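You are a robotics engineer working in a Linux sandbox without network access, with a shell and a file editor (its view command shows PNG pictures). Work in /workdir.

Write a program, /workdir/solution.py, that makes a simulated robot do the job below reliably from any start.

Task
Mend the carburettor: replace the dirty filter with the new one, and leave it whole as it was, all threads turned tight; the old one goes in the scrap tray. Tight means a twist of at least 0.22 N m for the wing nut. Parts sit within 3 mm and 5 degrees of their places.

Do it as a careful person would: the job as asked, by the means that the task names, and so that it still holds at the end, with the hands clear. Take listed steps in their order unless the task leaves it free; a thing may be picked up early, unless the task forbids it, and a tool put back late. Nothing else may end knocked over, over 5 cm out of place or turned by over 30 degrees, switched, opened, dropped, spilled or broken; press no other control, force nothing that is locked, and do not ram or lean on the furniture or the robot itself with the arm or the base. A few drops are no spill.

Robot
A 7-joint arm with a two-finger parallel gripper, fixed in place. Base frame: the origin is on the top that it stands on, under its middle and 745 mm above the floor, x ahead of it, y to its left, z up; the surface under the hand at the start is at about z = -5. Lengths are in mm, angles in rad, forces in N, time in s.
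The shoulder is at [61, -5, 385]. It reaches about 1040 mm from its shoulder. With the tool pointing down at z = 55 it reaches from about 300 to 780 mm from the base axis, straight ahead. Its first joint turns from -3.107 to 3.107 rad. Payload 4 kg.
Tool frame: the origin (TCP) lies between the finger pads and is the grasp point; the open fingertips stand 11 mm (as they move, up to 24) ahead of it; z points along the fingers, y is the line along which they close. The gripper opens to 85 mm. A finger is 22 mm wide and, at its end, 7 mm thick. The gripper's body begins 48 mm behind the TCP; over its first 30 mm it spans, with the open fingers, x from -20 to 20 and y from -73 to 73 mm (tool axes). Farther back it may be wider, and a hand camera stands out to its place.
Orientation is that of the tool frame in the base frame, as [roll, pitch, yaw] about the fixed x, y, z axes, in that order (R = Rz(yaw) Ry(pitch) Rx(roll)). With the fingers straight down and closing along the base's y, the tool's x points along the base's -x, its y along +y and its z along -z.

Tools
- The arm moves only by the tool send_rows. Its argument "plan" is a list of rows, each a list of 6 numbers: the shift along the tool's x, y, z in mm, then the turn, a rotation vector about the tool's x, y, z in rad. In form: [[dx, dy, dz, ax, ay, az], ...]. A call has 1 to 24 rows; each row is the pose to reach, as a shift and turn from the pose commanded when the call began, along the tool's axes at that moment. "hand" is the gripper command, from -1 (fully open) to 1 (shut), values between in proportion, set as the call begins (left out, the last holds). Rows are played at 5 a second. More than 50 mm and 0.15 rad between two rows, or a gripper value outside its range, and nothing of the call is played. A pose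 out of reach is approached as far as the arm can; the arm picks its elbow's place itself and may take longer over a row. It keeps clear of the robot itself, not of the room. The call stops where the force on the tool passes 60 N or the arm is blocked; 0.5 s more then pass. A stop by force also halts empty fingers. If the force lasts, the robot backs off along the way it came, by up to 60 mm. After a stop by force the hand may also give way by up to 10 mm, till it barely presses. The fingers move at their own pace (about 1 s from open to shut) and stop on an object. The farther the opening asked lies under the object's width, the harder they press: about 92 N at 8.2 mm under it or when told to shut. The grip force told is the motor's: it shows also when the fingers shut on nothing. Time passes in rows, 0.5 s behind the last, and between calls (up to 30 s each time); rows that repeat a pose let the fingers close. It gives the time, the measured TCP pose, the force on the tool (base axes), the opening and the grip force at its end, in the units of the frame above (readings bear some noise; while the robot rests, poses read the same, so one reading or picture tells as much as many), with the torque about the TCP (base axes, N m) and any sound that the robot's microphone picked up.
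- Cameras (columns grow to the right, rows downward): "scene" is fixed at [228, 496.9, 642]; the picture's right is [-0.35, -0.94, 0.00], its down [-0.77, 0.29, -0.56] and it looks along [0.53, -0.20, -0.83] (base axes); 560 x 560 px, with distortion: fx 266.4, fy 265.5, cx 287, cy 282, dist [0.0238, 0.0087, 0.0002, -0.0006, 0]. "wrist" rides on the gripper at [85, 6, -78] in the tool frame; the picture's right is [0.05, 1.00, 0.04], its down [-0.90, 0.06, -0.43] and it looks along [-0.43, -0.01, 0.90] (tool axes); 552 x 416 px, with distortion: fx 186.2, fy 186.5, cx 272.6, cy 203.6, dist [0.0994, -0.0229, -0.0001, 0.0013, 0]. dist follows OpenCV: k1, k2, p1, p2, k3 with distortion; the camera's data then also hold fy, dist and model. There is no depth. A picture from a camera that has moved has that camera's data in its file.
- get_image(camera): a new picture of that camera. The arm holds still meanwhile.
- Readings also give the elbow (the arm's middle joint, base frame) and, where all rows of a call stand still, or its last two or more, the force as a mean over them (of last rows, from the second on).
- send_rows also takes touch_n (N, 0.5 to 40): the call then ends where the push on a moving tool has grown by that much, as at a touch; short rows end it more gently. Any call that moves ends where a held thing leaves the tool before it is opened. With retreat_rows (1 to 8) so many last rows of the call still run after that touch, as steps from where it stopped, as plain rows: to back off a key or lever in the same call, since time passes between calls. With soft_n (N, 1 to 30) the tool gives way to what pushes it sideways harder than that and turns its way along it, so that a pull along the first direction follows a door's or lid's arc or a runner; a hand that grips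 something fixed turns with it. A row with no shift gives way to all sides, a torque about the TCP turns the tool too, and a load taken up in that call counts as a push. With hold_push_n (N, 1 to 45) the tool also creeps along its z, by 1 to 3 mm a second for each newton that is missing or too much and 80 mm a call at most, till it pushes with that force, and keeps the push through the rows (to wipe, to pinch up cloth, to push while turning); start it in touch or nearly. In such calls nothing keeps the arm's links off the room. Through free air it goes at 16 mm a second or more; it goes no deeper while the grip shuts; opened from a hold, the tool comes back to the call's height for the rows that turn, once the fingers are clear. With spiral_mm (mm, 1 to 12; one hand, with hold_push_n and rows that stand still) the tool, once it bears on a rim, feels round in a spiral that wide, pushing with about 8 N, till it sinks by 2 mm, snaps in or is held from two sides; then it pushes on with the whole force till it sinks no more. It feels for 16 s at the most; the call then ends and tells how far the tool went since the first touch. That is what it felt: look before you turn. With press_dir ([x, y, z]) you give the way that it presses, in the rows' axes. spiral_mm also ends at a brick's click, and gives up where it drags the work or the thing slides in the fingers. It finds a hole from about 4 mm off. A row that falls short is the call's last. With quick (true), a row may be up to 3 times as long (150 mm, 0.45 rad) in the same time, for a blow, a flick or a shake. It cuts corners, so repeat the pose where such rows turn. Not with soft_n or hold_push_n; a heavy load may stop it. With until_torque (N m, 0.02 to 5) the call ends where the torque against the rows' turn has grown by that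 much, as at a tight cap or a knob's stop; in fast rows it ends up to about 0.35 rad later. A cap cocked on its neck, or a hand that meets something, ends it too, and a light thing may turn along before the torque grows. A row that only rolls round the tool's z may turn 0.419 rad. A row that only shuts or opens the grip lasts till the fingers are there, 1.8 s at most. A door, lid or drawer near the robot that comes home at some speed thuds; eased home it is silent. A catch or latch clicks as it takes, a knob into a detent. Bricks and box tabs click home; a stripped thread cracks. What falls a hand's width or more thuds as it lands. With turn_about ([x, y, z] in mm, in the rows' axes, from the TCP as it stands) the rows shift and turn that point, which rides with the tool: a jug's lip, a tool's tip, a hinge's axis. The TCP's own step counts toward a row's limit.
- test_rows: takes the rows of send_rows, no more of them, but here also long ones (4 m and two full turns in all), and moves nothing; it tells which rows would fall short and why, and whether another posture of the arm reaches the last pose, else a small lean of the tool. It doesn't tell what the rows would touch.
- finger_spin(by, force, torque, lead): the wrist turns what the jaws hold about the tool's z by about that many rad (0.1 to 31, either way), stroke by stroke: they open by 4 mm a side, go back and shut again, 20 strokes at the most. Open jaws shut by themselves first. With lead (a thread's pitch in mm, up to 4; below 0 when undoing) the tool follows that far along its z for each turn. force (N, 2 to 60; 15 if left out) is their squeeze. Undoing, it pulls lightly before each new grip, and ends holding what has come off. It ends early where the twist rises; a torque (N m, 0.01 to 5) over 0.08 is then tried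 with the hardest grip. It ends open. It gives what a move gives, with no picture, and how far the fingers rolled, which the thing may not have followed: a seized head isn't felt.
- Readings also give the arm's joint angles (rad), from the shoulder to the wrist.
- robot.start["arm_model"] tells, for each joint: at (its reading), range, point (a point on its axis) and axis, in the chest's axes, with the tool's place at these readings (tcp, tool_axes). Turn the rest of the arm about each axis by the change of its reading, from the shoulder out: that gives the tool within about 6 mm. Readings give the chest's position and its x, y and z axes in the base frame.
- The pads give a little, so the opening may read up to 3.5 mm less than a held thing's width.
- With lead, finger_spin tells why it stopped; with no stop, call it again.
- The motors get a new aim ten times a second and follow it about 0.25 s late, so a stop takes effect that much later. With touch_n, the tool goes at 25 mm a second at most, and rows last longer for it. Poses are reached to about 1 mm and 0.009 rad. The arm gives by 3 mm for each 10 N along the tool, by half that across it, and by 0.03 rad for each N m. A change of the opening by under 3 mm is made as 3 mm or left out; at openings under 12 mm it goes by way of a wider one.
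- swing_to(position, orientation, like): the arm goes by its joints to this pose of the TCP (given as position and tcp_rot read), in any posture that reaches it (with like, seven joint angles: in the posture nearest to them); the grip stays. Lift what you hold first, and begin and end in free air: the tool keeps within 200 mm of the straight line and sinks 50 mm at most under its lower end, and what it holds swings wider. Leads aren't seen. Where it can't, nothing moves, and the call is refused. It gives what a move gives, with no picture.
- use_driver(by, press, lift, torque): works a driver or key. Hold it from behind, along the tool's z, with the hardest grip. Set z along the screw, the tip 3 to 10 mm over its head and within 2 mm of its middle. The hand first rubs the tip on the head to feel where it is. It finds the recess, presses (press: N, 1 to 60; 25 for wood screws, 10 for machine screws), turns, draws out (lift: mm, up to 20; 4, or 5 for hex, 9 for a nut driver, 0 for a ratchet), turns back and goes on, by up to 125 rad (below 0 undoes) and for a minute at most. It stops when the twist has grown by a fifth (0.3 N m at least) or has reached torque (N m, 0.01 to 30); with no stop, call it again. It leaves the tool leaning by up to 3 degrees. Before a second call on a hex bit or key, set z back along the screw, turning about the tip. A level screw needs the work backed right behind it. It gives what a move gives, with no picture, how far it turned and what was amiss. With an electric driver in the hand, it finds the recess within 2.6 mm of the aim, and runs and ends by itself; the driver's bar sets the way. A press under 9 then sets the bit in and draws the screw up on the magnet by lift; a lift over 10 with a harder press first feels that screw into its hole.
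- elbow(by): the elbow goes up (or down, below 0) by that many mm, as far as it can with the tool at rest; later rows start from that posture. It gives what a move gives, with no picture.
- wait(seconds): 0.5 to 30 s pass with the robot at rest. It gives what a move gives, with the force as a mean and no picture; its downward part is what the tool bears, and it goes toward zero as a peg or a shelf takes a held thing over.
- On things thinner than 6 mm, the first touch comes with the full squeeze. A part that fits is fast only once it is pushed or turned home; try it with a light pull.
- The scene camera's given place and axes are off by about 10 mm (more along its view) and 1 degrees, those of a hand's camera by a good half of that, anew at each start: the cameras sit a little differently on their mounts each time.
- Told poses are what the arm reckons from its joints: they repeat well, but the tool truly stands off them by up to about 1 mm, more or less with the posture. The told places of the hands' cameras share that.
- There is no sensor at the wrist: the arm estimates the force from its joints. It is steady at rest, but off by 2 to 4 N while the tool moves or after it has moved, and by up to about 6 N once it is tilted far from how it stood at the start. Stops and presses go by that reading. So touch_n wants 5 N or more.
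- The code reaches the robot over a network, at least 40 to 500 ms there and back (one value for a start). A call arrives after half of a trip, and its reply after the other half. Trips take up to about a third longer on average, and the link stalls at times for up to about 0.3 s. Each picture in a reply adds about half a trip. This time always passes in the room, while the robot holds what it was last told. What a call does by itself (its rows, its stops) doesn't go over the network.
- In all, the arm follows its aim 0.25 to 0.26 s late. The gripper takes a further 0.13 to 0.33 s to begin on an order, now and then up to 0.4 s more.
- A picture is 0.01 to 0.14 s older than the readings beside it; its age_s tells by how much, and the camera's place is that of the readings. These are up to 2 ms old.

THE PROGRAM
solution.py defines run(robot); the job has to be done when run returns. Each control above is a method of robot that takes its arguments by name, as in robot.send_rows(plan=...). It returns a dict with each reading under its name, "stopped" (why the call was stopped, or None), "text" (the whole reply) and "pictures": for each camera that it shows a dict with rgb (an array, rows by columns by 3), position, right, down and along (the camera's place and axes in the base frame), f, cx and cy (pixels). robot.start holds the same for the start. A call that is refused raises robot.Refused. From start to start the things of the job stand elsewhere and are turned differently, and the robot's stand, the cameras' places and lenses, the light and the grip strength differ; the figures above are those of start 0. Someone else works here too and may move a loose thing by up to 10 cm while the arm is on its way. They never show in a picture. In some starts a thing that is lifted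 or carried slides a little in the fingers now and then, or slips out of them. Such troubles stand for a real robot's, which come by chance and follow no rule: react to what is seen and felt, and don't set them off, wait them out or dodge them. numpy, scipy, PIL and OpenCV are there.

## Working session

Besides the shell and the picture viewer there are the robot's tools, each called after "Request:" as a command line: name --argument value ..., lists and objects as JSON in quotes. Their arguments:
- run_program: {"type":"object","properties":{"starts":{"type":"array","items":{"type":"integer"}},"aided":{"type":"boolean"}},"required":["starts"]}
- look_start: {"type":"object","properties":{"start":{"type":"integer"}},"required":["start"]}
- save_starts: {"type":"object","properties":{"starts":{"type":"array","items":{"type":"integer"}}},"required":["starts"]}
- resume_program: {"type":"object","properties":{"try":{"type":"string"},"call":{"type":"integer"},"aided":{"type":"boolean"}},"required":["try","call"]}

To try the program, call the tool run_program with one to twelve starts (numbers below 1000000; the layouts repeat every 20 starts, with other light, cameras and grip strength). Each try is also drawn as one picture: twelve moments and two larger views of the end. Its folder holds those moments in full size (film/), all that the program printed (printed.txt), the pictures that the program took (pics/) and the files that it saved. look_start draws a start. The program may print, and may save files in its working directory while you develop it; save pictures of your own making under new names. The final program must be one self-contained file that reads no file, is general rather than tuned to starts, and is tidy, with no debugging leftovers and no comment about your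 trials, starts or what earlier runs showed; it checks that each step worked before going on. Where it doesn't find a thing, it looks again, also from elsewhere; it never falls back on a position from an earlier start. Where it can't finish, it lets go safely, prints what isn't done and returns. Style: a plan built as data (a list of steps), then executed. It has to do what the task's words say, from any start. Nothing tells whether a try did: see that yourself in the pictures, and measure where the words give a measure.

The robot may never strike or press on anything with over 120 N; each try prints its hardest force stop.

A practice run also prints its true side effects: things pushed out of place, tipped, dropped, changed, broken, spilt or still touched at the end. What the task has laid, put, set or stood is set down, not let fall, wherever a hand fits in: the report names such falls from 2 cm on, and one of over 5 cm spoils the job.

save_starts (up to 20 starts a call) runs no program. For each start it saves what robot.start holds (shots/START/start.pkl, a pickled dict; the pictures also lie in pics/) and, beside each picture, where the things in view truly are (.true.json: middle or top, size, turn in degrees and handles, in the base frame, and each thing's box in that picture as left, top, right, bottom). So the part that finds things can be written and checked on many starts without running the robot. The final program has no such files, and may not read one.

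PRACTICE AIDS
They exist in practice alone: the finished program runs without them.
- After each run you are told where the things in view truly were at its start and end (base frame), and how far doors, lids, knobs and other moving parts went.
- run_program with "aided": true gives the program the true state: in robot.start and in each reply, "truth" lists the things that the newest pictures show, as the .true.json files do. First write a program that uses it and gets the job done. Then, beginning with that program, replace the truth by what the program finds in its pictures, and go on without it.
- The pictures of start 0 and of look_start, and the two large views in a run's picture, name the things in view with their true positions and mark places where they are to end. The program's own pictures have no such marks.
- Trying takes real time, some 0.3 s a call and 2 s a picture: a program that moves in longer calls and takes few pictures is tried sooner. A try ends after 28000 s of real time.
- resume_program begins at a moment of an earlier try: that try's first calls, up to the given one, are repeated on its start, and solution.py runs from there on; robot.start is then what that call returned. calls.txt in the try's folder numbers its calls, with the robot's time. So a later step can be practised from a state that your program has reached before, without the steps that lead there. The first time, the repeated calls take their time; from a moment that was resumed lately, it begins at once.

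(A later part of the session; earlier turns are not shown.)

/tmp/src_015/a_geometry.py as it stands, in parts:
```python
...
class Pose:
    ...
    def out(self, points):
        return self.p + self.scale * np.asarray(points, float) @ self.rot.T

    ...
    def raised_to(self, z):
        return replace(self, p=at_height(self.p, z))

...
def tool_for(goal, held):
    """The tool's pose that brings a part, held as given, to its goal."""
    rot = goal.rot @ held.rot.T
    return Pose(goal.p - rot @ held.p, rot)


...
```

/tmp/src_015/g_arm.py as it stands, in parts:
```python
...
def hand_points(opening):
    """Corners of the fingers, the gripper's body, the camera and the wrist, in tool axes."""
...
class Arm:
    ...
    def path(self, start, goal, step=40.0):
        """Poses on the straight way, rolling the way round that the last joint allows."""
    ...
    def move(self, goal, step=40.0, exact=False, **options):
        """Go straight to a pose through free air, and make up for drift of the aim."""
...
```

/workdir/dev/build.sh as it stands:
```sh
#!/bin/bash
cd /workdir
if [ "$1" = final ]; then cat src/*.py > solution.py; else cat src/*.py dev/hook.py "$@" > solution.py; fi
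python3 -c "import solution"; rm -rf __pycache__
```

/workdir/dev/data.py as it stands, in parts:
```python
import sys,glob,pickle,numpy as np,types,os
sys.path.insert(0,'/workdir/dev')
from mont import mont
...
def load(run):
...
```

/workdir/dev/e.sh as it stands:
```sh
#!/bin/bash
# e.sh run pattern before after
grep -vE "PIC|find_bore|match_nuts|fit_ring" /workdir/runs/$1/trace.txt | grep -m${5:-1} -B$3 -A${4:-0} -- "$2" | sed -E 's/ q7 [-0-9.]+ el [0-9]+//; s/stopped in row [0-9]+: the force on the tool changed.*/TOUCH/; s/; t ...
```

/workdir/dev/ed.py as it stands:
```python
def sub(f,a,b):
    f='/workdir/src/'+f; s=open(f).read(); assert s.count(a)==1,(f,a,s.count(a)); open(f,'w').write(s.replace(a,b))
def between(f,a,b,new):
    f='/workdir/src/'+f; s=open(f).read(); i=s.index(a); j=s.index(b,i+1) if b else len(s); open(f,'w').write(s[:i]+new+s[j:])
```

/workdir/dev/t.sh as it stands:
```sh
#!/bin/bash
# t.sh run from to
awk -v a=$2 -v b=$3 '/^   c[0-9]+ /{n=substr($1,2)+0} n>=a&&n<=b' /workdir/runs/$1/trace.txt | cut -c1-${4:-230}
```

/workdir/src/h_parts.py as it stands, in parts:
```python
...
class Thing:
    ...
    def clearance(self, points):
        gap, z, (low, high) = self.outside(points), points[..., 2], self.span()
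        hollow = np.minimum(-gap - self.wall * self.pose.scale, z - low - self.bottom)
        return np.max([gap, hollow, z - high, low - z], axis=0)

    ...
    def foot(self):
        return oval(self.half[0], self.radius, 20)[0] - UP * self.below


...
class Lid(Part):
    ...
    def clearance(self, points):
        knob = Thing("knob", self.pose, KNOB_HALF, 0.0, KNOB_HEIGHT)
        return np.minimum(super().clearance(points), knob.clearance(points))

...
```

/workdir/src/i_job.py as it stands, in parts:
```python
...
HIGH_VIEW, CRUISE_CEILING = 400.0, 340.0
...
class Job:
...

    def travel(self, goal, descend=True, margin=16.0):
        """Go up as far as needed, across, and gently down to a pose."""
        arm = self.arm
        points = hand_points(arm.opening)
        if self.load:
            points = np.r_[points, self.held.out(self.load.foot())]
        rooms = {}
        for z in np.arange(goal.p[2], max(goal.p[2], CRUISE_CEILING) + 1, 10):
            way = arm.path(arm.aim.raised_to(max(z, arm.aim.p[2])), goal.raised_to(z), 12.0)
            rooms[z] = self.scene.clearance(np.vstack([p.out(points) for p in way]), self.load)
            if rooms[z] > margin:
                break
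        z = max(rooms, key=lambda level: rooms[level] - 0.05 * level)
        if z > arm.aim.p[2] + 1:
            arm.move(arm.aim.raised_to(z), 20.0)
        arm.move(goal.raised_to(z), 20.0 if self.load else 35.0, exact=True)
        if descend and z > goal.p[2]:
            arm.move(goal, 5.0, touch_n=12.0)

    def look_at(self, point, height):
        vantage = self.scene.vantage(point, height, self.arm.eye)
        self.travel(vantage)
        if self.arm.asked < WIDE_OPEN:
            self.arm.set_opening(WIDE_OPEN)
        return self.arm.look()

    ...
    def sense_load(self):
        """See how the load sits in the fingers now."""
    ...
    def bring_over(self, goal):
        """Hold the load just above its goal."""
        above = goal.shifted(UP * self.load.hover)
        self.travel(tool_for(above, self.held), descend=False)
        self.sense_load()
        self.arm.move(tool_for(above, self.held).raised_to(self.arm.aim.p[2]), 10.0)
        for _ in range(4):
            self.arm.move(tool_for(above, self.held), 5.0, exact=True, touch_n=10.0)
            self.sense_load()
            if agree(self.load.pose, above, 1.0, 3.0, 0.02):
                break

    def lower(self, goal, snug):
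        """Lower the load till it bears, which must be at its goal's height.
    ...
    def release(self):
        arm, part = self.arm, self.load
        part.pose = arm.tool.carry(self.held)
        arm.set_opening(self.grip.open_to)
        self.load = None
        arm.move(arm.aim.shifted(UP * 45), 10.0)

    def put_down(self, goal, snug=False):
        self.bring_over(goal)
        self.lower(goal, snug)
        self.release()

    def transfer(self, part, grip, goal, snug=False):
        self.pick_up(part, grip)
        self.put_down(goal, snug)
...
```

View /workdir/runs/016_start0/film.png

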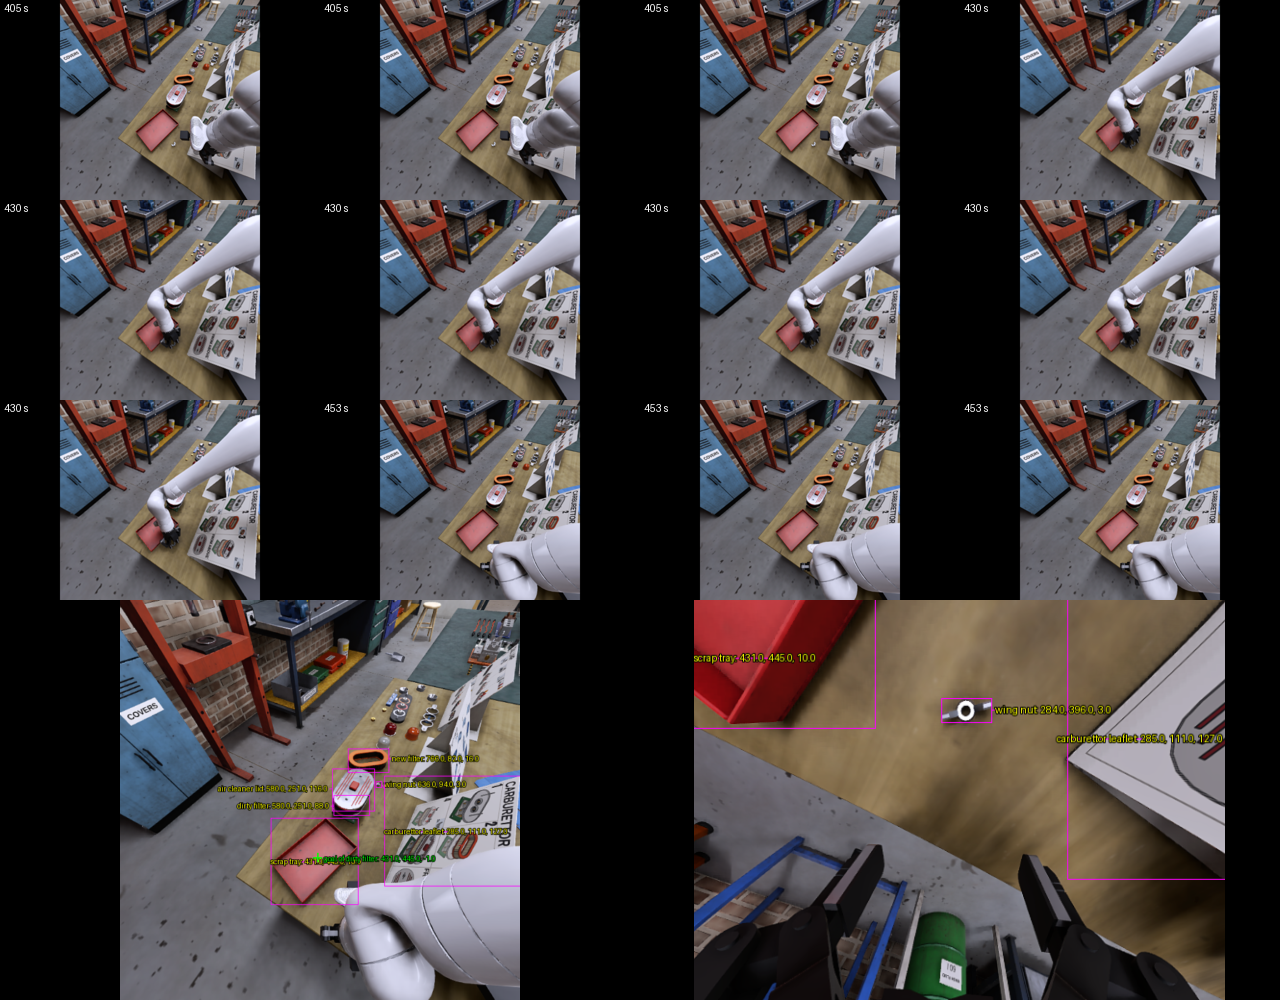

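```bash
cd /workdir && python3 - <<'E'
import sys; sys.path.insert(0,'/workdir/dev')
from ed import *
between('i_job.py','    def travel','    def look_at','''    def rise_for(self, goal, margin=16.0):
        """Go up as far as the way to a pose asks for; gives the height to arrive at."""
        arm = self.arm
        points = hand_points(arm.opening)
        if self.load:
            points = np.r_[points, self.held.out(self.load.foot())]
        rooms = {}
        for z in np.arange(goal.p[2], max(goal.p[2], CRUISE_CEILING) + 1, 10):
            way = arm.path(arm.aim.raised_to(max(z, arm.aim.p[2])), goal.raised_to(z), 12.0)
            rooms[z] = self.scene.clearance(np.vstack([p.out(points) for p in way]), self.load)
            if rooms[z] > margin:
                break
        z = max(rooms, key=lambda level: rooms[level] - 0.05 * level)
        if z > arm.aim.p[2] + 1:
            arm.move(arm.aim.raised_to(z), 20.0)
        return z

    def travel(self, goal, descend=True, margin=16.0):
        """Go up as far as needed, across, and gently down to a pose."""
        z = self.rise_for(goal, margin)
        self.arm.move(goal.raised_to(z), 20.0 if self.load else 35.0, exact=True)
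        if descend and z > goal.p[2]:
            self.arm.move(goal, 5.0, touch_n=12.0)

''')
sub('i_job.py','''        self.travel(tool_for(above, self.held), descend=False)
''','''        self.rise_for(tool_for(above, self.held))
        self.sense_load()
        self.travel(tool_for(above, self.held), descend=False)
''')
sub('i_job.py','''    def put_down(self, goal, snug=False):
        self.bring_over(goal)
        self.lower(goal, snug)
        self.release()
''','''    def put_down(self, goal, snug=False):
        part = self.load
        self.bring_over(goal)
        self.lower(goal, snug)
        self.release()
        part.pose = part.pose.raised_to(goal.p[2])
''')
E
dev/build.sh
```

```text
(no output)
```

Request:
run_program --starts '[0,1,2,3,4,5,6,7,8,9]' --aided true

```text
start 0: the program ran to its end; ended at 1015 s after 493 calls; force stops 0; side effects: none; picture: runs/017_start0/film.png
truly, at the start (base frame, mm): new filter middle [766.0, 82.0, 16.0], turned -100.0 degrees; air cleaner lid middle [580.0, 251.0, 116.0], turned 130.0 degrees; wing nut middle [617.0, 207.0, 122.0], turned 25.0 degrees; wing nut middle [542.0, 295.0, 122.0], turned 130.0 degrees; dirty filter middle [580.0, 251.0, 88.0], turned 130.0 degrees; scrap tray top [431.0, 445.0, -1.0], turned 113.0 degrees; carburettor leaflet middle [285.0, 111.0, 127.0], turned 128.0 degrees; scrap tray middle [431.0, 445.0, 10.0], turned 113.0 degrees
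truly, at the end (base frame, mm): new filter middle [580.0, 251.0, 88.0], turned 130.0 degrees; air cleaner lid middle [580.0, 252.0, 116.0], turned 130.0 degrees; wing nut middle [617.0, 207.0, 122.0], turned 117.0 degrees; wing nut middle [542.0, 295.0, 122.0], turned 123.0 degrees; dirty filter middle [434.0, 446.0, 20.0], turned -66.0 degrees; scrap tray top [431.0, 445.0, -1.0], turned 113.0 degrees; carburettor leaflet middle [285.0, 111.0, 127.0], turned 128.0 degrees; scrap tray middle [431.0, 445.0, 10.0], turned 113.0 degrees
truly, parts that move: blue kit box left front ear turns from 90 (shut) to 0 (open) degrees: -0 at the start, -0 to -0 on the way, -0 at the end; blue kit box front wall turns from 90 (shut) to 0 (open) degrees: -0 at the start, -0 to -0 on the way, -0 at the end; blue kit box inner wall turns from 90 (shut) to 0 (open) degrees: -0 at the start, -0 to -0 on the way, -0 at the end; blue kit box wall top turns from 90 (shut) to 0 (open) degrees: -0 at the start, -0 to -0 on the way, -0 at the end
take off the right wing nut: stopped in row 21: the held thing left the tool; the commande
The filter is replaced and both wing nuts are tight.

start 1: the program ran to its end; ended at 984 s after 428 calls; force stops 0; side effects: none; picture: runs/017_start1/film.png
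truly, at the start (base frame, mm): new filter middle [526.0, -394.0, 15.0], turned -121.0 degrees; air cleaner lid middle [585.0, -231.0, 114.0], turned 92.0 degrees; wing nut middle [587.0, -288.0, 120.0], turned 92.0 degrees; wing nut middle [582.0, -174.0, 121.0], turned -126.0 degrees; dirty filter middle [585.0, -231.0, 86.0], turned 92.0 degrees; scrap tray top [576.0, 35.0, -2.0], turned 96.0 degrees; carburettor leaflet middle [273.0, -138.0, 127.0], turned 90.0 degrees; scrap tray middle [576.0, 35.0, 10.0], turned 96.0 degrees
truly, at the end (base frame, mm): new filter middle [585.0, -231.0, 86.0], turned 92.0 degrees; air cleaner lid middle [585.0, -230.0, 114.0], turned 92.0 degrees; wing nut middle [587.0, -288.0, 120.0], turned -162.0 degrees; wing nut middle [582.0, -174.0, 120.0], turned 38.0 degrees; dirty filter middle [582.0, 32.0, 20.0], turned -84.0 degrees; scrap tray top [576.0, 35.0, -2.0], turned 96.0 degrees; carburettor leaflet middle [273.0, -138.0, 127.0], turned 90.0 degrees; scrap tray middle [576.0, 35.0, 10.0], turned 96.0 degrees
truly, parts that move: blue kit box left front ear turns from 90 (shut) to 0 (open) degrees: -0 at the start, -0 to -0 on the way, -0 at the end; blue kit box left side turns from 90 (shut) to 0 (open) degrees: 0 at the start, 0 to 0 on the way, 0 at the end; blue kit box left back ear turns from 90 (shut) to 0 (open) degrees: 0 at the start, 0 to 0 on the way, 0 at the end
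The filter is replaced and both wing nuts are tight.

start 2: the program ran to its end; ended at 685 s after 313 calls; force stops 0; side effects: none; picture: runs/017_start2/film.png
truly, at the start (base frame, mm): new filter middle [767.0, 74.0, 13.0], turned 18.0 degrees; air cleaner lid middle [616.0, 224.0, 114.0], turned 132.0 degrees; wing nut middle [655.0, 180.0, 119.0], turned 132.0 degrees; wing nut middle [577.0, 267.0, 121.0], turned -129.0 degrees; dirty filter middle [616.0, 224.0, 85.0], turned 132.0 degrees; scrap tray top [469.0, 438.0, -5.0], turned 141.0 degrees; kit box leaflet middle [673.0, -234.0, 124.0], turned -48.0 degrees; hub bearing middle [333.0, -107.0, 2.0], turned -18.0 degrees; carburettor leaflet middle [298.0, 178.0, 124.0], turned 133.0 degrees; dust cap middle [250.0, -102.0, 2.0], turned -54.0 degrees; blue kit box left front ear middle [431.0, -310.0, -7.0], turned to -0.0 degrees (shut 90.0, open 0.0)
truly, at the end (base frame, mm): new filter middle [617.0, 223.0, 85.0], turned -49.0 degrees; air cleaner lid middle [788.0, 104.0, 3.0], turned 64.0 degrees; wing nut middle [763.0, -65.0, 0.0], turned 25.0 degrees; wing nut middle [442.0, 277.0, 0.0], turned 84.0 degrees; dirty filter middle [469.0, 440.0, 17.0], turned -39.0 degrees; scrap tray top [469.0, 438.0, -5.0], turned 141.0 degrees; white lens middle [925.0, -93.0, 16.0], turned -176.0 degrees; red lens middle [1007.0, -136.0, 16.0], turned 91.0 degrees; kit box leaflet middle [673.0, -234.0, 124.0], turned -48.0 degrees; orange lens middle [914.0, -257.0, 16.0], turned 150.0 degrees
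truly, parts that move: blue kit box left front ear turns from 90 (shut) to 0 (open) degrees: -0 at the start, -0 to -0 on the way, -0 at the end; blue kit box left side turns from 90 (shut) to 0 (open) degrees: 0 at the start, 0 to 0 on the way, 0 at the end; blue kit box left back ear turns from 90 (shut) to 0 (open) degrees: 0 at the start, 0 to 0 on the way, 0 at the end; blue kit box left lid wing turns from 90 (shut) to 0 (open) degrees: 0 at the start, 0 to 0 on the way, 0 at the end
put the lid back: the lid is no longer where it was
put the lid back: the lid is no longer where it was
put the lid back: the lid has slid far in the fingers
Not done: put the lid back; screw the left wing nut tight; screw the right wing nut tight;

start 3: the program ran to its end; ended at 1236 s after 507 calls; force stops 0; side effects: none; picture: runs/017_start3/film.png
truly, at the start (base frame, mm): new filter middle [585.0, -377.0, 13.0], turned -68.0 degrees; air cleaner lid middle [590.0, -204.0, 110.0], turned 96.0 degrees; wing nut middle [595.0, -260.0, 116.0], turned -111.0 degrees; wing nut middle [584.0, -148.0, 116.0], turned 96.0 degrees; dirty filter middle [590.0, -204.0, 82.0], turned 96.0 degrees; scrap tray top [560.0, 54.0, -4.0], turned 105.0 degrees; carburettor leaflet middle [264.0, -92.0, 125.0], turned 92.0 degrees; scrap tray middle [560.0, 54.0, 6.0], turned 105.0 degrees
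truly, at the end (base frame, mm): new filter middle [590.0, -203.0, 82.0], turned 96.0 degrees; air cleaner lid middle [590.0, -203.0, 110.0], turned 96.0 degrees; wing nut middle [595.0, -260.0, 116.0], turned -156.0 degrees; wing nut middle [584.0, -148.0, 116.0], turned -134.0 degrees; dirty filter middle [564.0, 47.0, 17.0], turned -75.0 degrees; scrap tray top [560.0, 54.0, -4.0], turned 105.0 degrees; carburettor leaflet middle [264.0, -92.0, 125.0], turned 92.0 degrees; scrap tray middle [560.0, 54.0, 6.0], turned 105.0 degrees
truly, parts that move: blue kit box left front ear turns from 90 (shut) to 0 (open) degrees: -0 at the start, -0 to -0 on the way, -0 at the end; blue kit box left side turns from 90 (shut) to 0 (open) degrees: 0 at the start, 0 to 0 on the way, 0 at the end; blue kit box inner wall turns from 90 (shut) to 0 (open) degrees: 0 at the start, 0 to 0 on the way, 0 at the end; blue kit box wall top turns from 90 (shut) to 0 (open) degrees: -0 at the start, -0 to -0 on the way, -0 at the end
put the dirty filter in the scrap tray: the dirty filter is no longer where it was
The filter is replaced and both wing nuts are tight.

start 4: the program ran to its end; ended at 985 s after 497 calls; force stops 0; side effects: none; picture: runs/017_start4/film.png
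truly, at the start (base frame, mm): new filter middle [663.0, -486.0, 12.0], turned 125.0 degrees; air cleaner lid middle [627.0, -282.0, 111.0], turned 86.0 degrees; wing nut middle [623.0, -339.0, 117.0], turned -171.0 degrees; wing nut middle [632.0, -224.0, 118.0], turned 52.0 degrees; dirty filter middle [627.0, -282.0, 83.0], turned 86.0 degrees; scrap tray top [642.0, -18.0, -6.0], turned 87.0 degrees; blue kit box inner wall middle [157.0, -435.0, -8.0], turned to -0.0 degrees (shut 90.0, open 0.0); blue kit box wall top middle [141.0, -457.0, -8.0], turned to -0.0 degrees (shut 90.0, open 0.0); hub bearing middle [94.0, -335.0, 1.0], turned -83.0 degrees; blue kit box front wall middle [124.0, -479.0, -8.0], turned to -0.0 degrees (shut 90.0, open 0.0); kit box leaflet middle [338.0, -641.0, 123.0], turned -94.0 degrees; blue kit box left front ear middle [212.0, -546.0, -8.0], turned to -0.0 degrees (shut 90.0, open 0.0); dust cap middle [139.0, -241.0, 1.0], turned -85.0 degrees; blue kit box right front ear middle [36.0, -410.0, -8.0], turned to -0.0 degrees (shut 90.0, open 0.0); carburettor leaflet middle [375.0, -142.0, 123.0], turned 97.0 degrees; axle nut middle [1.0, -351.0, -1.0], turned -35.0 degrees
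truly, at the end (base frame, mm): new filter middle [627.0, -282.0, 83.0], turned -94.0 degrees; air cleaner lid middle [628.0, -281.0, 111.0], turned 86.0 degrees; wing nut middle [623.0, -339.0, 117.0], turned 54.0 degrees; wing nut middle [632.0, -224.0, 117.0], turned 66.0 degrees; dirty filter middle [645.0, -18.0, 16.0], turned -94.0 degrees; scrap tray top [642.0, -18.0, -6.0], turned 87.0 degrees; carburettor leaflet middle [375.0, -142.0, 123.0], turned 97.0 degrees; scrap tray middle [642.0, -18.0, 6.0], turned 87.0 degrees
truly, parts that move: blue kit box inner wall turns from 90 (shut) to 0 (open) degrees: -0 at the start, -0 to -0 on the way, -0 at the end; blue kit box wall top turns from 90 (shut) to 0 (open) degrees: -0 at the start, -0 to -0 on the way, -0 at the end; blue kit box front wall turns from 90 (shut) to 0 (open) degrees: -0 at the start, -0 to -0 on the way, -0 at the end; blue kit box left front ear turns from 90 (shut) to 0 (open) degrees: -0 at the start, -0 to -0 on the way, -0 at the end; blue kit box right front ear turns from 90 (shut) to 0 (open) degrees: -0 at the start, -0 to -0 on the way, -0 at the end; blue kit box left side turns from 90 (shut) to 0 (open) degrees: 0 at the start, 0 to 0 on the way, 0 at the end
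The filter is replaced and both wing nuts are tight.

start 5: the program ran to its end; ended at 878 s after 430 calls; force stops 0; side effects: none; picture: runs/017_start5/film.png
truly, at the start (base frame, mm): new filter middle [616.0, -438.0, 17.0], turned -16.0 degrees; air cleaner lid middle [570.0, -283.0, 120.0], turned 89.0 degrees; wing nut middle [568.0, -342.0, 127.0], turned 179.0 degrees; wing nut middle [571.0, -223.0, 126.0], turned 89.0 degrees; dirty filter middle [570.0, -283.0, 90.0], turned 89.0 degrees; scrap tray top [583.0, -17.0, -2.0], turned 80.0 degrees; carburettor leaflet middle [347.0, -190.0, 127.0], turned 80.0 degrees; kit box leaflet middle [299.0, -656.0, 127.0], turned -91.0 degrees
truly, at the end (base frame, mm): new filter middle [569.0, -283.0, 90.0], turned 89.0 degrees; air cleaner lid middle [569.0, -283.0, 120.0], turned 88.0 degrees; wing nut middle [568.0, -342.0, 126.0], turned -165.0 degrees; wing nut middle [571.0, -223.0, 126.0], turned -128.0 degrees; dirty filter middle [579.0, -17.0, 21.0], turned 80.0 degrees; scrap tray top [583.0, -17.0, -2.0], turned 80.0 degrees; carburettor leaflet middle [347.0, -190.0, 127.0], turned 80.0 degrees; scrap tray middle [583.0, -17.0, 10.0], turned 80.0 degrees
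truly, parts that move: blue kit box left front ear turns from 90 (shut) to 0 (open) degrees: -0 at the start, -0 to -0 on the way, -0 at the end; blue kit box left side turns from 90 (shut) to 0 (open) degrees: 0 at the start, 0 to 0 on the way, 0 at the end
The filter is replaced and both wing nuts are tight.

start 6: the program ran to its end; ended at 1242 s after 557 calls; force stops 0; side effects: none; picture: runs/017_start6/film.png
truly, at the start (base frame, mm): new filter middle [159.0, -776.0, 20.0], turned -53.0 degrees; air cleaner lid middle [271.0, -634.0, 124.0], turned 44.0 degrees; wing nut middle [228.0, -676.0, 130.0], turned 44.0 degrees; wing nut middle [315.0, -593.0, 131.0], turned 79.0 degrees; dirty filter middle [271.0, -634.0, 94.0], turned 44.0 degrees; scrap tray top [464.0, -497.0, 2.0], turned 56.0 degrees; carburettor leaflet middle [210.0, -395.0, 131.0], turned 35.0 degrees; hub bearing middle [-81.0, -381.0, 10.0], turned -80.0 degrees; dust cap middle [-77.0, -285.0, 9.0], turned -86.0 degrees
truly, at the end (base frame, mm): new filter middle [271.0, -634.0, 94.0], turned -136.0 degrees; air cleaner lid middle [271.0, -635.0, 124.0], turned 43.0 degrees; wing nut middle [228.0, -676.0, 135.0], turned -24.0 degrees; wing nut middle [315.0, -593.0, 130.0], turned -123.0 degrees; dirty filter middle [452.0, -494.0, 24.0], turned 57.0 degrees; scrap tray top [464.0, -497.0, 2.0], turned 56.0 degrees; carburettor leaflet middle [210.0, -395.0, 131.0], turned 35.0 degrees; scrap tray middle [464.0, -497.0, 13.0], turned 56.0 degrees
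truly, parts that move: blue kit box inner wall turns from 90 (shut) to 0 (open) degrees: -0 at the start, -0 to -0 on the way, -0 at the end; blue kit box wall top turns from 90 (shut) to 0 (open) degrees: -0 at the start, -0 to -0 on the way, -0 at the end; blue kit box left front ear turns from 90 (shut) to 0 (open) degrees: -0 at the start, -0 to -0 on the way, -0 at the end; blue kit box front wall turns from 90 (shut) to 0 (open) degrees: -0 at the start, -0 to -0 on the way, -0 at the end; blue kit box right front ear turns from 90 (shut) to 0 (open) degrees: -0 at the start, -0 to -0 on the way, -0 at the end
screw the left wing nut tight: the arm falls short
screw the right wing nut tight: the arm falls short
screw the right wing nut tight: the right wing nut is nowhere to be seen
screw the right wing nut tight: the right wing nut is nowhere to be seen
Not done: screw the right wing nut tight; stand clear.

start 7: the program ran to its end; ended at 1149 s after 534 calls; force stops 0; side effects: none; picture: runs/017_start7/film.png
truly, at the start (base frame, mm): new filter middle [569.0, -423.0, 13.0], turned -44.0 degrees; air cleaner lid middle [568.0, -175.0, 112.0], turned 95.0 degrees; wing nut middle [573.0, -232.0, 117.0], turned 95.0 degrees; wing nut middle [562.0, -118.0, 117.0], turned 95.0 degrees; dirty filter middle [568.0, -175.0, 83.0], turned 95.0 degrees; scrap tray top [560.0, 59.0, -5.0], turned 91.0 degrees; carburettor leaflet middle [276.0, -73.0, 124.0], turned 108.0 degrees; scrap tray middle [560.0, 59.0, 7.0], turned 91.0 degrees
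truly, at the end (base frame, mm): new filter middle [568.0, -175.0, 83.0], turned 95.0 degrees; air cleaner lid middle [568.0, -175.0, 112.0], turned 95.0 degrees; wing nut middle [573.0, -232.0, 117.0], turned -167.0 degrees; wing nut middle [562.0, -118.0, 117.0], turned -125.0 degrees; dirty filter middle [566.0, 60.0, 17.0], turned -89.0 degrees; scrap tray top [560.0, 59.0, -5.0], turned 91.0 degrees; carburettor leaflet middle [276.0, -73.0, 124.0], turned 108.0 degrees; scrap tray middle [560.0, 59.0, 7.0], turned 91.0 degrees
truly, parts that move: blue kit box left front ear turns from 90 (shut) to 0 (open) degrees: -0 at the start, -0 to -0 on the way, -0 at the end; blue kit box left side turns from 90 (shut) to 0 (open) degrees: 0 at the start, 0 to 0 on the way, 0 at the end; blue kit box left back ear turns from 90 (shut) to 0 (open) degrees: 0 at the start, 0 to 0 on the way, 0 at the end; blue kit box left lid wing turns from 90 (shut) to 0 (open) degrees: 0 at the start, 0 to 0 on the way, 0 at the end
put the lid back: stopped in row 6: the held thing left the tool; the commanded pose is no
put the lid back: stopped in row 6: the held thing left the tool; the commanded pose is no
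The filter is replaced and both wing nuts are tight.

start 8: the program ran to its end; ended at 838 s after 415 calls; force stops 0; side effects: none; picture: runs/017_start8/film.png
truly, at the start (base frame, mm): new filter middle [702.0, -229.0, 21.0], turned -155.0 degrees; air cleaner lid middle [621.0, -86.0, 122.0], turned 95.0 degrees; wing nut middle [626.0, -144.0, 129.0], turned 60.0 degrees; wing nut middle [616.0, -27.0, 128.0], turned 6.0 degrees; dirty filter middle [621.0, -86.0, 93.0], turned 95.0 degrees; scrap tray top [611.0, 149.0, 4.0], turned 99.0 degrees; scrap tray middle [611.0, 149.0, 15.0], turned 99.0 degrees; carburettor leaflet middle [310.0, -43.0, 132.0], turned 97.0 degrees
truly, at the end (base frame, mm): new filter middle [622.0, -86.0, 93.0], turned 95.0 degrees; air cleaner lid middle [622.0, -86.0, 122.0], turned 95.0 degrees; wing nut middle [626.0, -144.0, 128.0], turned -129.0 degrees; wing nut middle [616.0, -27.0, 128.0], turned -108.0 degrees; dirty filter middle [617.0, 161.0, 25.0], turned -81.0 degrees; scrap tray top [611.0, 149.0, 4.0], turned 99.0 degrees; carburettor leaflet middle [310.0, -43.0, 132.0], turned 97.0 degrees; scrap tray middle [611.0, 149.0, 15.0], turned 99.0 degrees
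truly, parts that move: blue kit box left front ear turns from 90 (shut) to 0 (open) degrees: -0 at the start, -0 to -0 on the way, -0 at the end; blue kit box left side turns from 90 (shut) to 0 (open) degrees: 0 at the start, 0 to 0 on the way, 0 at the end; blue kit box inner wall turns from 90 (shut) to 0 (open) degrees: 0 at the start, 0 to 0 on the way, 0 at the end; blue kit box wall top turns from 90 (shut) to 0 (open) degrees: -0 at the start, -0 to -0 on the way, -0 at the end; blue kit box front wall turns from 90 (shut) to 0 (open) degrees: -0 at the start, -0 to -0 on the way, -0 at the end; blue kit box left back ear turns from 90 (shut) to 0 (open) degrees: 0 at the start, 0 to 0 on the way, 0 at the end
The filter is replaced and both wing nuts are tight.

start 9: the program ran to its end; ended at 572 s after 262 calls; force stops 0; side effects: none; picture: runs/017_start9/film.png
truly, at the start (base frame, mm): new filter middle [588.0, -425.0, 15.0], turned 102.0 degrees; air cleaner lid middle [571.0, -178.0, 116.0], turned 93.0 degrees; wing nut middle [573.0, -236.0, 123.0], turned 174.0 degrees; wing nut middle [568.0, -120.0, 121.0], turned -148.0 degrees; dirty filter middle [571.0, -178.0, 87.0], turned 92.0 degrees; scrap tray top [559.0, 60.0, -3.0], turned 101.0 degrees; scrap tray middle [559.0, 60.0, 9.0], turned 101.0 degrees; carburettor leaflet middle [290.0, -108.0, 125.0], turned 95.0 degrees
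truly, at the end (base frame, mm): new filter middle [588.0, -425.0, 15.0], turned 102.0 degrees; air cleaner lid middle [690.0, -148.0, 5.0], turned 93.0 degrees; wing nut middle [673.0, -305.0, 1.0], turned 176.0 degrees; dirty filter middle [703.0, 104.0, 15.0], turned 93.0 degrees; scrap tray top [559.0, 60.0, -3.0], turned 101.0 degrees; scrap tray middle [559.0, 60.0, 9.0], turned 101.0 degrees
truly, parts that move: blue kit box left front ear turns from 90 (shut) to 0 (open) degrees: -0 at the start, -0 to -0 on the way, -0 at the end; blue kit box left side turns from 90 (shut) to 0 (open) degrees: 0 at the start, 0 to 0 on the way, 0 at the end
put the dirty filter in the scrap tray: the dirty filter is no longer where it was
put the dirty filter in the scrap tray: the dirty filter is no longer where it was
put the dirty filter in the scrap tray: the dirty filter has slid far in the fingers
Not done: put the dirty filter in the scrap tray; fit the new filter; put the lid back; sc
```

```bash
cd /workdir; ls runs | tail -12 | tr '\n' ' '; echo; dev/e.sh 017_start2 '!!' 7 0 3
```

```text
015_start0 016_start0 017_start0 017_start1 017_start2 017_start3 017_start4 017_start5 017_start6 017_start7 017_start8 017_start9 
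 * pick_up lid rough False cost 6.0 tool [703.8 322.8 26.6] y41.8 t8.5
 c273 transfer/pick_up/set_opening t 610.0 [651.4 383.9 65.4] y-52.1 t14.4 F [0.6, 0.4, 2.3] Mz -0.04 w 54.1 g 0.1
 c274 travel/rise_for/move t 611.2 [651.4 384. 80.9] y-52.1 t14.3 F [0.8, 0.3, 1.9] Mz -0.12 w 54.1 g 0.0
 c275 pick_up/travel/move t 614.8 [703.9 323. 81.5] y42.0 t8.5 F [-0.8, 0.3, 0.8] Mz 0.0 w 54.1 g 0.0
 c276 pick_up/travel/move t 616.4 [704.3 322.7 71.7] y41.9 t8.5 F [0.3, -0.3, 1.4] Mz 0.02 w 54.1 g 0.1
 * measure lid [723.3 306.8 -0.6] y-48.4 t1.1 d [ 16.7 -18.1 -0.2] TRUE [729, 300, 3] y132.0 t0 z[-9, 15]
 * track lid [723.3 306.8 -0.6] y-48.4 t1.1 d [ 16.7 -18.1 -0.2] TRUE [729, 300, 3] y132.0 t0 z[-9, 15]
!! put the lid back: the lid is no longer where it was
--
 c282 close_up/look_at/set_opening t 628.6 [647.5 304.8 155.9] y26.8 t14.3 F [0.3, 0.5, -0.1] Mz -0.01 w 84.8 g 0.0
 * measure lid [720.7 310.5 -0.8] y-48.3 t1.0 d [ 14.1 -14.4 -0.4] TRUE [729, 300, 3] y132.0 t0 z[-9, 15]
 * pick_up lid rough False cost 6.0 tool [717.9 307.7 26.1] y41.6 t9.5
 c284 transfer/pick_up/set_opening t 630.8 [647.4 304.8 155.8] y26.8 t14.3 F [0.1, 0.5, -0.2] Mz 0.0 w 54.1 g 0.2
 c285 pick_up/travel/move t 632.6 [717.3 308.8 70.7] y41.7 t8.7 F [-1.6, -1.4, 0.3] Mz -0.01 w 54.1 g 0.0
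 * measure lid [728.8 300.5 -0.8] y-48.4 t0.9 d [ 8.2 -10. -0. ] TRUE [729, 300, 3] y132.0 t0 z[-9, 15]
 * track lid [728.8 300.5 -0.8] y-48.4 t0.9 d [ 8.2 -10. -0. ] TRUE [729, 300, 3] y132.0 t0 z[-9, 15]
!! put the lid back: the lid is no longer where it was
--
 c296 seat_part/transfer/pick_up t 654.4 [726.1 299.3 26.7] y41.8 t8.6 F [-1.3, 0.5, 1.9] Mz 0.01 w 54.1 g 0.1
 * measure lid [728.8 300.3 -0.6] y-48.3 t0.6 d [-0. -1.3 -0.3] TRUE [729, 300, 3] y132.0 t0 z[-9, 15]
 * track lid [728.8 300.3 -0.6] y-48.3 t0.6 d [-0. -1.3 -0.3] TRUE [729, 300, 3] y132.0 t0 z[-9, 15]
 c298 transfer/pick_up/set_opening t 656.9 [726.2 299.5 27.1] y41.8 t8.6 F [0, -1, 0.9] Mz -0.05 w 34.9 g 88.1
 c299 transfer/pick_up/feel t 659.8 [726.1 298.9 48.4] y41.8 t8.6 F [-1.5, -0.1, -2.7] Mz -0.07 w 34.9 g 88.2
 * measure lid [728.7 300.3 10.7] y-48.1 t0.4 d [ 0.1 -0.8 -10.4] TRUE [729, 300, 14] y132.0 t0 z[2, 27]
 * track lid [728.7 300.3 10.7] y-48.1 t0.4 d [ 0.1 -0.8 -10.4] TRUE [729, 300, 14] y132.0 t0 z[2, 27]
!! put the lid back: the lid has slid far in the fingers
```

```bash
cd /workdir && dev/e.sh 017_start9 '!!' 7 0 3; dev/e.sh 017_start3 '!!' 7 0 1
```

```text
 * measure dirty filter [ 571. -178.8 106.7] y-87.5 t0.0 d [-0.1 0.3 0.8] TRUE [571, -178, 87] y93.0 t0 z[65, 108]
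 * pick_up dirty filter rough False cost 0.0 tool [ 612.9 -177. 106.7] y92.5 t0.0
 c217 transfer/pick_up/set_opening t 467.2 [ 522. -148.3 178.7] y-19.5 t14.2 F [0.6, -1, 0] Mz 0.12 w 34.0 g 0.1
 c218 pick_up/travel/move t 471.2 [ 613.2 -177.1 151.4] y92.5 t0.1 F [0.3, 0, -1.4] Mz 0.02 w 34.0 g 0.1
 * track dirty filter [ 570.7 -178.6 106.7] y-87.8 t0.0 d [-0.3 0.2 0. ] TRUE [571, -178, 87] y93.0 t0 z[65, 108]
 c220 scrap_dirty_filter/transfer/pick_up t 475.8 [ 613.2 -177.4 106.6] y92.4 t0.1 F [0.3, 0.5, 1.2] Mz 0.12 w 34.0 g 0.1
 * track dirty filter None d None TRUE [571, -178, 87] y93.0 t0 z[65, 108]
!! put the dirty filter in the scrap tray: the dirty filter is no longer where it was
--
 * measure dirty filter [ 571.1 -178.7 106.3] y-87.5 t0.0 d [ 0.1 0.1 -0.4] TRUE [571, -178, 87] y93.0 t0 z[65, 108]
 * pick_up dirty filter rough False cost 0.0 tool [ 612.9 -176.8 106.3] y92.5 t0.0
 c229 transfer/pick_up/set_opening t 491.4 [ 521.9 -147.7 178.8] y-19.3 t14.2 F [2.2, 0, 0.6] Mz 0.01 w 34.4 g 0.0
 c230 pick_up/travel/move t 495.4 [ 613.3 -176.5 151.1] y92.5 t0.1 F [0.8, -0.1, -0.8] Mz 0.06 w 34.4 g 0.0
 * track dirty filter [ 570.7 -178.5 106.3] y-87.8 t0.0 d [-0.4 0.2 0. ] TRUE [571, -178, 87] y93.0 t0 z[65, 108]
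 c232 scrap_dirty_filter/transfer/pick_up t 500.2 [ 613.3 -176.6 105.9] y92.4 t0.1 F [-0.5, -1.1, 1.3] Mz 0.14 w 34.4 g 0.1
 * track dirty filter None d None TRUE [571, -178, 87] y93.0 t0 z[65, 108]
!! put the dirty filter in the scrap tray: the dirty filter is no longer where it was
--
 c244 scrap_dirty_filter/transfer/pick_up t 524.8 [ 612.8 -176.8 106.1] y92.3 t0.2 F [1, -0.4, 0.2] Mz 0.13 w 34.4 g 0.0
 * track dirty filter [ 570.3 -178.5 106.1] y-87.7 t0.0 d [-0.3 0.1 0. ] TRUE [571, -178, 87] y93.0 t0 z[65, 108]
 c246 transfer/pick_up/set_opening t 527.0 [ 612.8 -177. 106.4] y92.3 t0.2 F [0.4, -0.9, -0.1] Mz 0.11 w 19.5 g 93.4
 c247 transfer/pick_up/feel t 529.6 [ 612.7 -177. 126.3] y92.3 t0.2 F [1.9, -1.1, -3.2] Mz 0.02 w 19.5 g 93.6
 * track dirty filter [ 570.8 -178. 127.2] y-87.7 t0.2 d [-0. 0.6 1.2] TRUE [570, -177, 107] y92.0 t0 z[85, 129]
 c249 bring_over/rise_for/move t 534.6 [ 613. -176.7 181.1] y92.3 t0.2 F [-0.4, -1.4, -1] Mz 0.09 w 19.5 g 93.9
 * track dirty filter [ 570.7 -167.6 190.2] y-87.7 t17.6 d [-0.4 10.1 8.3] TRUE [570, -177, 162] y92.0 t0 z[140, 183]
!! put the dirty filter in the scrap tray: the dirty filter has slid far in the fingers

 * pick_up dirty filter rough False cost 0.0 tool [ 629.4 -201. 104.8] y95.7 t4.9
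 c222 transfer/pick_up/set_opening t 560.2 [ 527.3 -185. 190.3] y-21.0 t14.2 F [-0.1, 2, -1.5] Mz -0.01 w 33.5 g 0.1
 c223 pick_up/travel/move t 564.9 [ 625.9 -200.8 159.2] y95.6 t4.7 F [0.6, 1, -0.4] Mz -0.24 w 33.5 g 0.2
 c224 pick_up/travel/move t 566.6 [ 626.1 -201. 149.2] y95.5 t4.7 F [0.2, 0.8, 0] Mz -0.13 w 33.5 g 0.1
 * track dirty filter [ 589.5 -203.8 101.3] y-84.7 t4.9 d [-0. 1.2 0. ] TRUE [590, -204, 82] y96.0 t0 z[61, 103]
 c226 scrap_dirty_filter/transfer/pick_up t 572.1 [ 629.2 -200.5 104. ] y95.5 t4.7 F [0.4, 0.1, -0.8] Mz -0.02 w 33.5 g 0.0
 * track dirty filter None d None TRUE [590, -204, 82] y96.0 t0 z[61, 103]
!! put the dirty filter in the scrap tray: the dirty filter is no longer where it was
```

```bash
cd /workdir && dev/t.sh 017_start9 215 251 | grep -E "PIC|fit_ring|\* " | cut -c1-140 | awk '/fit_ring/{printf "%s ",$2; next}{print}'; dev/t.sh 017_start3 220 227 | grep -E "PIC|fit_ring|\* " | cut -c1-140 | awk '/fit_ring/{printf "%s ",$2; next}{print}';  dev/t.sh 017_start2 270 300 | grep -E "PIC|\* m" | cut -c1-140; dev/e.sh 017_start6 '!!' 6 0 2
```

```text
   c216 PIC 36 close_up/look_at/look
0.90 0.90  * measure dirty filter [ 571.  -178.8  106.7] y-87.5 t0.0 d [-0.1  0.3  0.8] TRUE [571.0, -178.0, 87.0] y93.0 t0 z[65.0, 108.0]
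 * pick_up dirty filter rough False cost 0.0 tool [ 612.9 -177.   106.7] y92.5 t0.0
   c219 PIC 37 pick_up/expect_in_place/look
0.73  * track dirty filter [ 570.7 -178.6  106.7] y-87.8 t0.0 d [-0.3  0.2  0. ] TRUE [571.0, -178.0, 87.0] y93.0 t0 z[65.0, 108.0]
   c221 PIC 38 pick_up/expect_in_place/look
0.45  * track dirty filter None d None TRUE [571.0, -178.0, 87.0] y93.0 t0 z[65.0, 108.0]
   c226 PIC 39 look_at_tray/look_at/look
   c228 PIC 40 close_up/look_at/look
0.92 0.94  * measure dirty filter [ 571.1 -178.7  106.3] y-87.5 t0.0 d [ 0.1  0.1 -0.4] TRUE [571.0, -178.0, 87.0] y93.0 t0 z[65.0, 108.0]
 * pick_up dirty filter rough False cost 0.0 tool [ 612.9 -176.8  106.3] y92.5 t0.0
   c231 PIC 41 pick_up/expect_in_place/look
0.70  * track dirty filter [ 570.7 -178.5  106.3] y-87.8 t0.0 d [-0.4  0.2  0. ] TRUE [571.0, -178.0, 87.0] y93.0 t0 z[65.0, 108.0]
   c233 PIC 42 pick_up/expect_in_place/look
0.50  * track dirty filter None d None TRUE [571.0, -178.0, 87.0] y93.0 t0 z[65.0, 108.0]
   c238 PIC 43 look_at_tray/look_at/look
   c240 PIC 44 close_up/look_at/look
0.93 0.93  * measure dirty filter [ 570.6 -178.6  106.1] y-87.6 t0.0 d [-0.5  0.1 -0.1] TRUE [571.0, -178.0, 87.0] y93.0 t0 z[65.0, 108.0]
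 * pick_up dirty filter rough False cost 0.0 tool [ 612.4 -176.8  106.1] y92.4 t0.0
   c243 PIC 45 pick_up/expect_in_place/look
0.72  * track dirty filter [ 570.6 -178.3  106.1] y-88.2 t0.0 d [0.  0.3 0. ] TRUE [571.0, -178.0, 87.0] y93.0 t0 z[65.0, 108.0]
   c245 PIC 46 pick_up/expect_in_place/look
0.53  * track dirty filter [ 570.3 -178.5  106.1] y-87.7 t0.0 d [-0.3  0.1  0. ] TRUE [571.0, -178.0, 87.0] y93.0 t0 z[65.0, 108.0]
   c248 PIC 47 pick_up/sense_load/look
0.53 0.53 0.33 0.37 0.42 0.44 0.15 0.25 0.38 0.38 0.53 0.41 0.55 0.37 0.36 0.41 0.35 0.42 0.40 0.35 0.60 0.50 0.47 0.50 0.53 0.53 0.33 0.33 0.45 0.38 0.27 0.38 0.33 0.37 0.44 0.41 0.42 0.35 0.42 0.34 0.50 0.55 0.33 0.25 0.53 0.53 0.15 0.25 0.25 0.40 0.37 0.22 0.22 0.30 0.27 0.43 0.28 0.33 0.47 0.48 0.00 0.23 0.00 0.28 0.17 0.28 0.00 0.00 0.50 0.30 0.31 0.29 0.31 0.37 0.36 0.35 0.25 0.36 0.45 0.40 0.00 0.00 0.00 0.00 0.00 0.00 0.00 0.00 0.00 0.00 0.33 0.34 0.36 0.28 0.25 0.27 0.20 0.27 0.39 0.39 0.00 0.00 0.00 0.00 0.00 0.00 0.00 0.00 0.00 0.00  * track dirty filter [ 570.8 -178.   127.2] y-87.7 t0.2 d [-0.   0.6  1.2] TRUE [570.0, -177.0, 107.0] y92.0 t0 z[85.0, 129.0]
   c250 PIC 48 bring_over/sense_load/look
0.57 0.57 0.57 0.57 0.54 0.51 0.38 0.30 0.42 0.50 0.57 0.37 0.57 0.41 0.47 0.33 0.25 0.30 0.51 0.36 0.57 0.57 0.33 0.57 0.57 0.57 0.28 0.25 0.55 0.55 0.35 0.42 0.35 0.42 0.62 0.33 0.41 0.40 0.55 0.34 0.33 0.55 0.00 0.35 0.57 0.57 0.00 0.25 0.45 0.42 0.37 0.37 0.36 0.36 0.39 0.35 0.27 0.27 0.29 0.30 0.00 0.28 0.00 0.28 0.25 0.60 0.00 0.15 0.47 0.30 0.29 0.39 0.40 0.34 0.39 0.39 0.40 0.42 0.46 0.41 0.00 0.00 0.00 0.00 0.00 0.00 0.00 0.00 0.00 0.00 0.37 0.32 0.39 0.41 0.42 0.49 0.27 0.28 0.43 0.41 0.00 0.00 0.00 0.00 0.00 0.00 0.00 0.00 0.00 0.00  * track dirty filter [ 570.7 -167.6  190.2] y-87.7 t17.6 d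 [-0.4 10.1  8.3] TRUE [570.0, -177.0, 162.0] y92.0 t0 z[140.0, 183.0]
   c251 PIC 49 bring_over/sense_load/look
0.54 0.54 0.62  * track dirty filter [ 571.1 -177.7  182.7] y-87.7 t0.1 d [  0.4 -10.1  -7.6] TRUE [570.0, -177.0, 161.0] y92.0 t0 z[139.0, 183.0]
   c221 PIC 36 close_up/look_at/look
0.87  * measure dirty filter [ 589.5 -205.   101.3] y-84.3 t4.9 d [-0.8 -0.3  0.4] TRUE [590.0, -204.0, 82.0] y96.0 t0 z[61.0, 103.0]
 * pick_up dirty filter rough False cost 0.0 tool [ 629.4 -201.   104.8] y95.7 t4.9
   c225 PIC 37 pick_up/expect_in_place/look
0.64  * track dirty filter [ 589.5 -203.8  101.3] y-84.7 t4.9 d [-0.   1.2  0. ] TRUE [590.0, -204.0, 82.0] y96.0 t0 z[61.0, 103.0]
   c227 PIC 38 pick_up/expect_in_place/look
0.45  * track dirty filter None d None TRUE [590.0, -204.0, 82.0] y96.0 t0 z[61.0, 103.0]
   c272 PIC 53 close_up/look_at/look
 * measure lid [706.6 324.9  -0.4] y-48.3 t0.6 d [23.6 -5.8  0. ] TRUE [729.0, 300.0, 3.0] y132.0 t0 z[-9.0, 15.0]
   c277 PIC 54 pick_up/expect_in_place/look
 * measure lid [723.3 306.8  -0.6] y-48.4 t1.1 d [ 16.7 -18.1  -0.2] TRUE [729.0, 300.0, 3.0] y132.0 t0 z[-9.0, 15.0]
   c283 PIC 55 close_up/look_at/look
 * measure lid [720.7 310.5  -0.8] y-48.3 t1.0 d [ 14.1 -14.4  -0.4] TRUE [729.0, 300.0, 3.0] y132.0 t0 z[-9.0, 15.0]
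   c286 PIC 56 pick_up/expect_in_place/look
 * measure lid [728.8 300.5  -0.8] y-48.4 t0.9 d [  8.2 -10.   -0. ] TRUE [729.0, 300.0, 3.0] y132.0 t0 z[-9.0, 15.0]
   c291 PIC 57 close_up/look_at/look
 * measure lid [728.9 301.6  -0.2] y-48.3 t0.8 d [ 8.2 -9.   0.5] TRUE [729.0, 300.0, 3.0] y132.0 t0 z[-9.0, 15.0]
   c295 PIC 58 pick_up/expect_in_place/look
 * measure lid [728.6 300.7  -0.8] y-48.4 t0.7 d [-0.3 -0.9 -0.6] TRUE [729.0, 300.0, 3.0] y132.0 t0 z[-9.0, 15.0]
   c297 PIC 59 pick_up/expect_in_place/look
 * measure lid [728.8 300.3  -0.6] y-48.3 t0.6 d [-0.  -1.3 -0.3] TRUE [729.0, 300.0, 3.0] y132.0 t0 z[-9.0, 15.0]
   c300 PIC 60 pick_up/sense_load/look
 * measure lid [728.7 300.3  10.7] y-48.1 t0.4 d [  0.1  -0.8 -10.4] TRUE [729.0, 300.0, 14.0] y132.0 t0 z[2.0, 27.0]
 c294 start_thread/lower/feel t 650.4 [ 314.9 -592.9 151.5] y23.3 t0.2 F [0, 0.4, 3.5] Mz 0.15 w 14.0 g 54.7 TOUCH
 c295 attempt/screw_on_nut/start_thread t 651.6 [ 314.9 -592.9 151.5] y23.3 t0.4 F [-0.2, 1, 5.5] Mz 0.15 w 14.0 g 54.7
 c296 screw_on_nut/start_thread/roll t 657.3 [ 313.6 -592.8 151. ] y-167.6 t0.0 F [-1.9, -0.6, 4.8] Mz 0.01 w 14.0 g 54.5
 c297 screw_on_nut/start_thread/roll t 658.7 [ 313.5 -592.4 150.9] y168.7 t0.1 F [-3.3, 0.3, 5.9] Mz 0.0 w 14.0 g 55.1
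 c298 start_thread/thread_holds/feel t 660.5 [ 313.6 -592.4 150.9] y168.6 t0.1 F [-1, -5.6, -6.7] Mz -0.03 w 14.0 g 54.9
 c299 bring_over/rise_for/move t 661.8 [ 313.6 -592.4 151. ] y168.7 t0.3 F [5.4, -18.9, -21.2] Mz -0.01 w 14.0 g 54.4
!! screw the left wing nut tight: the arm falls short
--
 c394 start_thread/lower/feel t 891.3 [ 228.8 -675.6 152. ] y13.9 t0.3 F [0.5, 0.6, 1.2] Mz -0.02 w 14.0 g 54.3 TOUCH
 c395 attempt/screw_on_nut/start_thread t 892.5 [ 228.8 -675.6 152. ] y13.9 t0.3 F [0.2, 1.2, 3.2] Mz -0.02 w 14.0 g 54.9
 c396 screw_on_nut/start_thread/roll t 898.1 [ 226.5 -675.9 151.5] y-177.0 t0.6 F [-3.6, -2.2, 5.8] Mz 0.07 w 14.0 g 54.9
 c397 screw_on_nut/start_thread/roll t 899.5 [ 226.6 -675.6 151.4] y159.2 t0.7 F [-4.4, 3.1, 5.4] Mz 0.05 w 14.0 g 54.7
 c398 start_thread/thread_holds/feel t 901.3 [ 226.6 -675.6 151.4] y159.2 t0.7 F [-3.3, -1.7, -5.7] Mz 0.01 w 14.0 g 54.8
 c399 bring_over/rise_for/move t 902.5 [ 226.6 -675.6 151.5] y159.1 t0.9 F [-0.7, -16.2, -15.6] Mz 0.01 w 14.0 g 54.9
!! screw the right wing nut tight: the arm falls short
```

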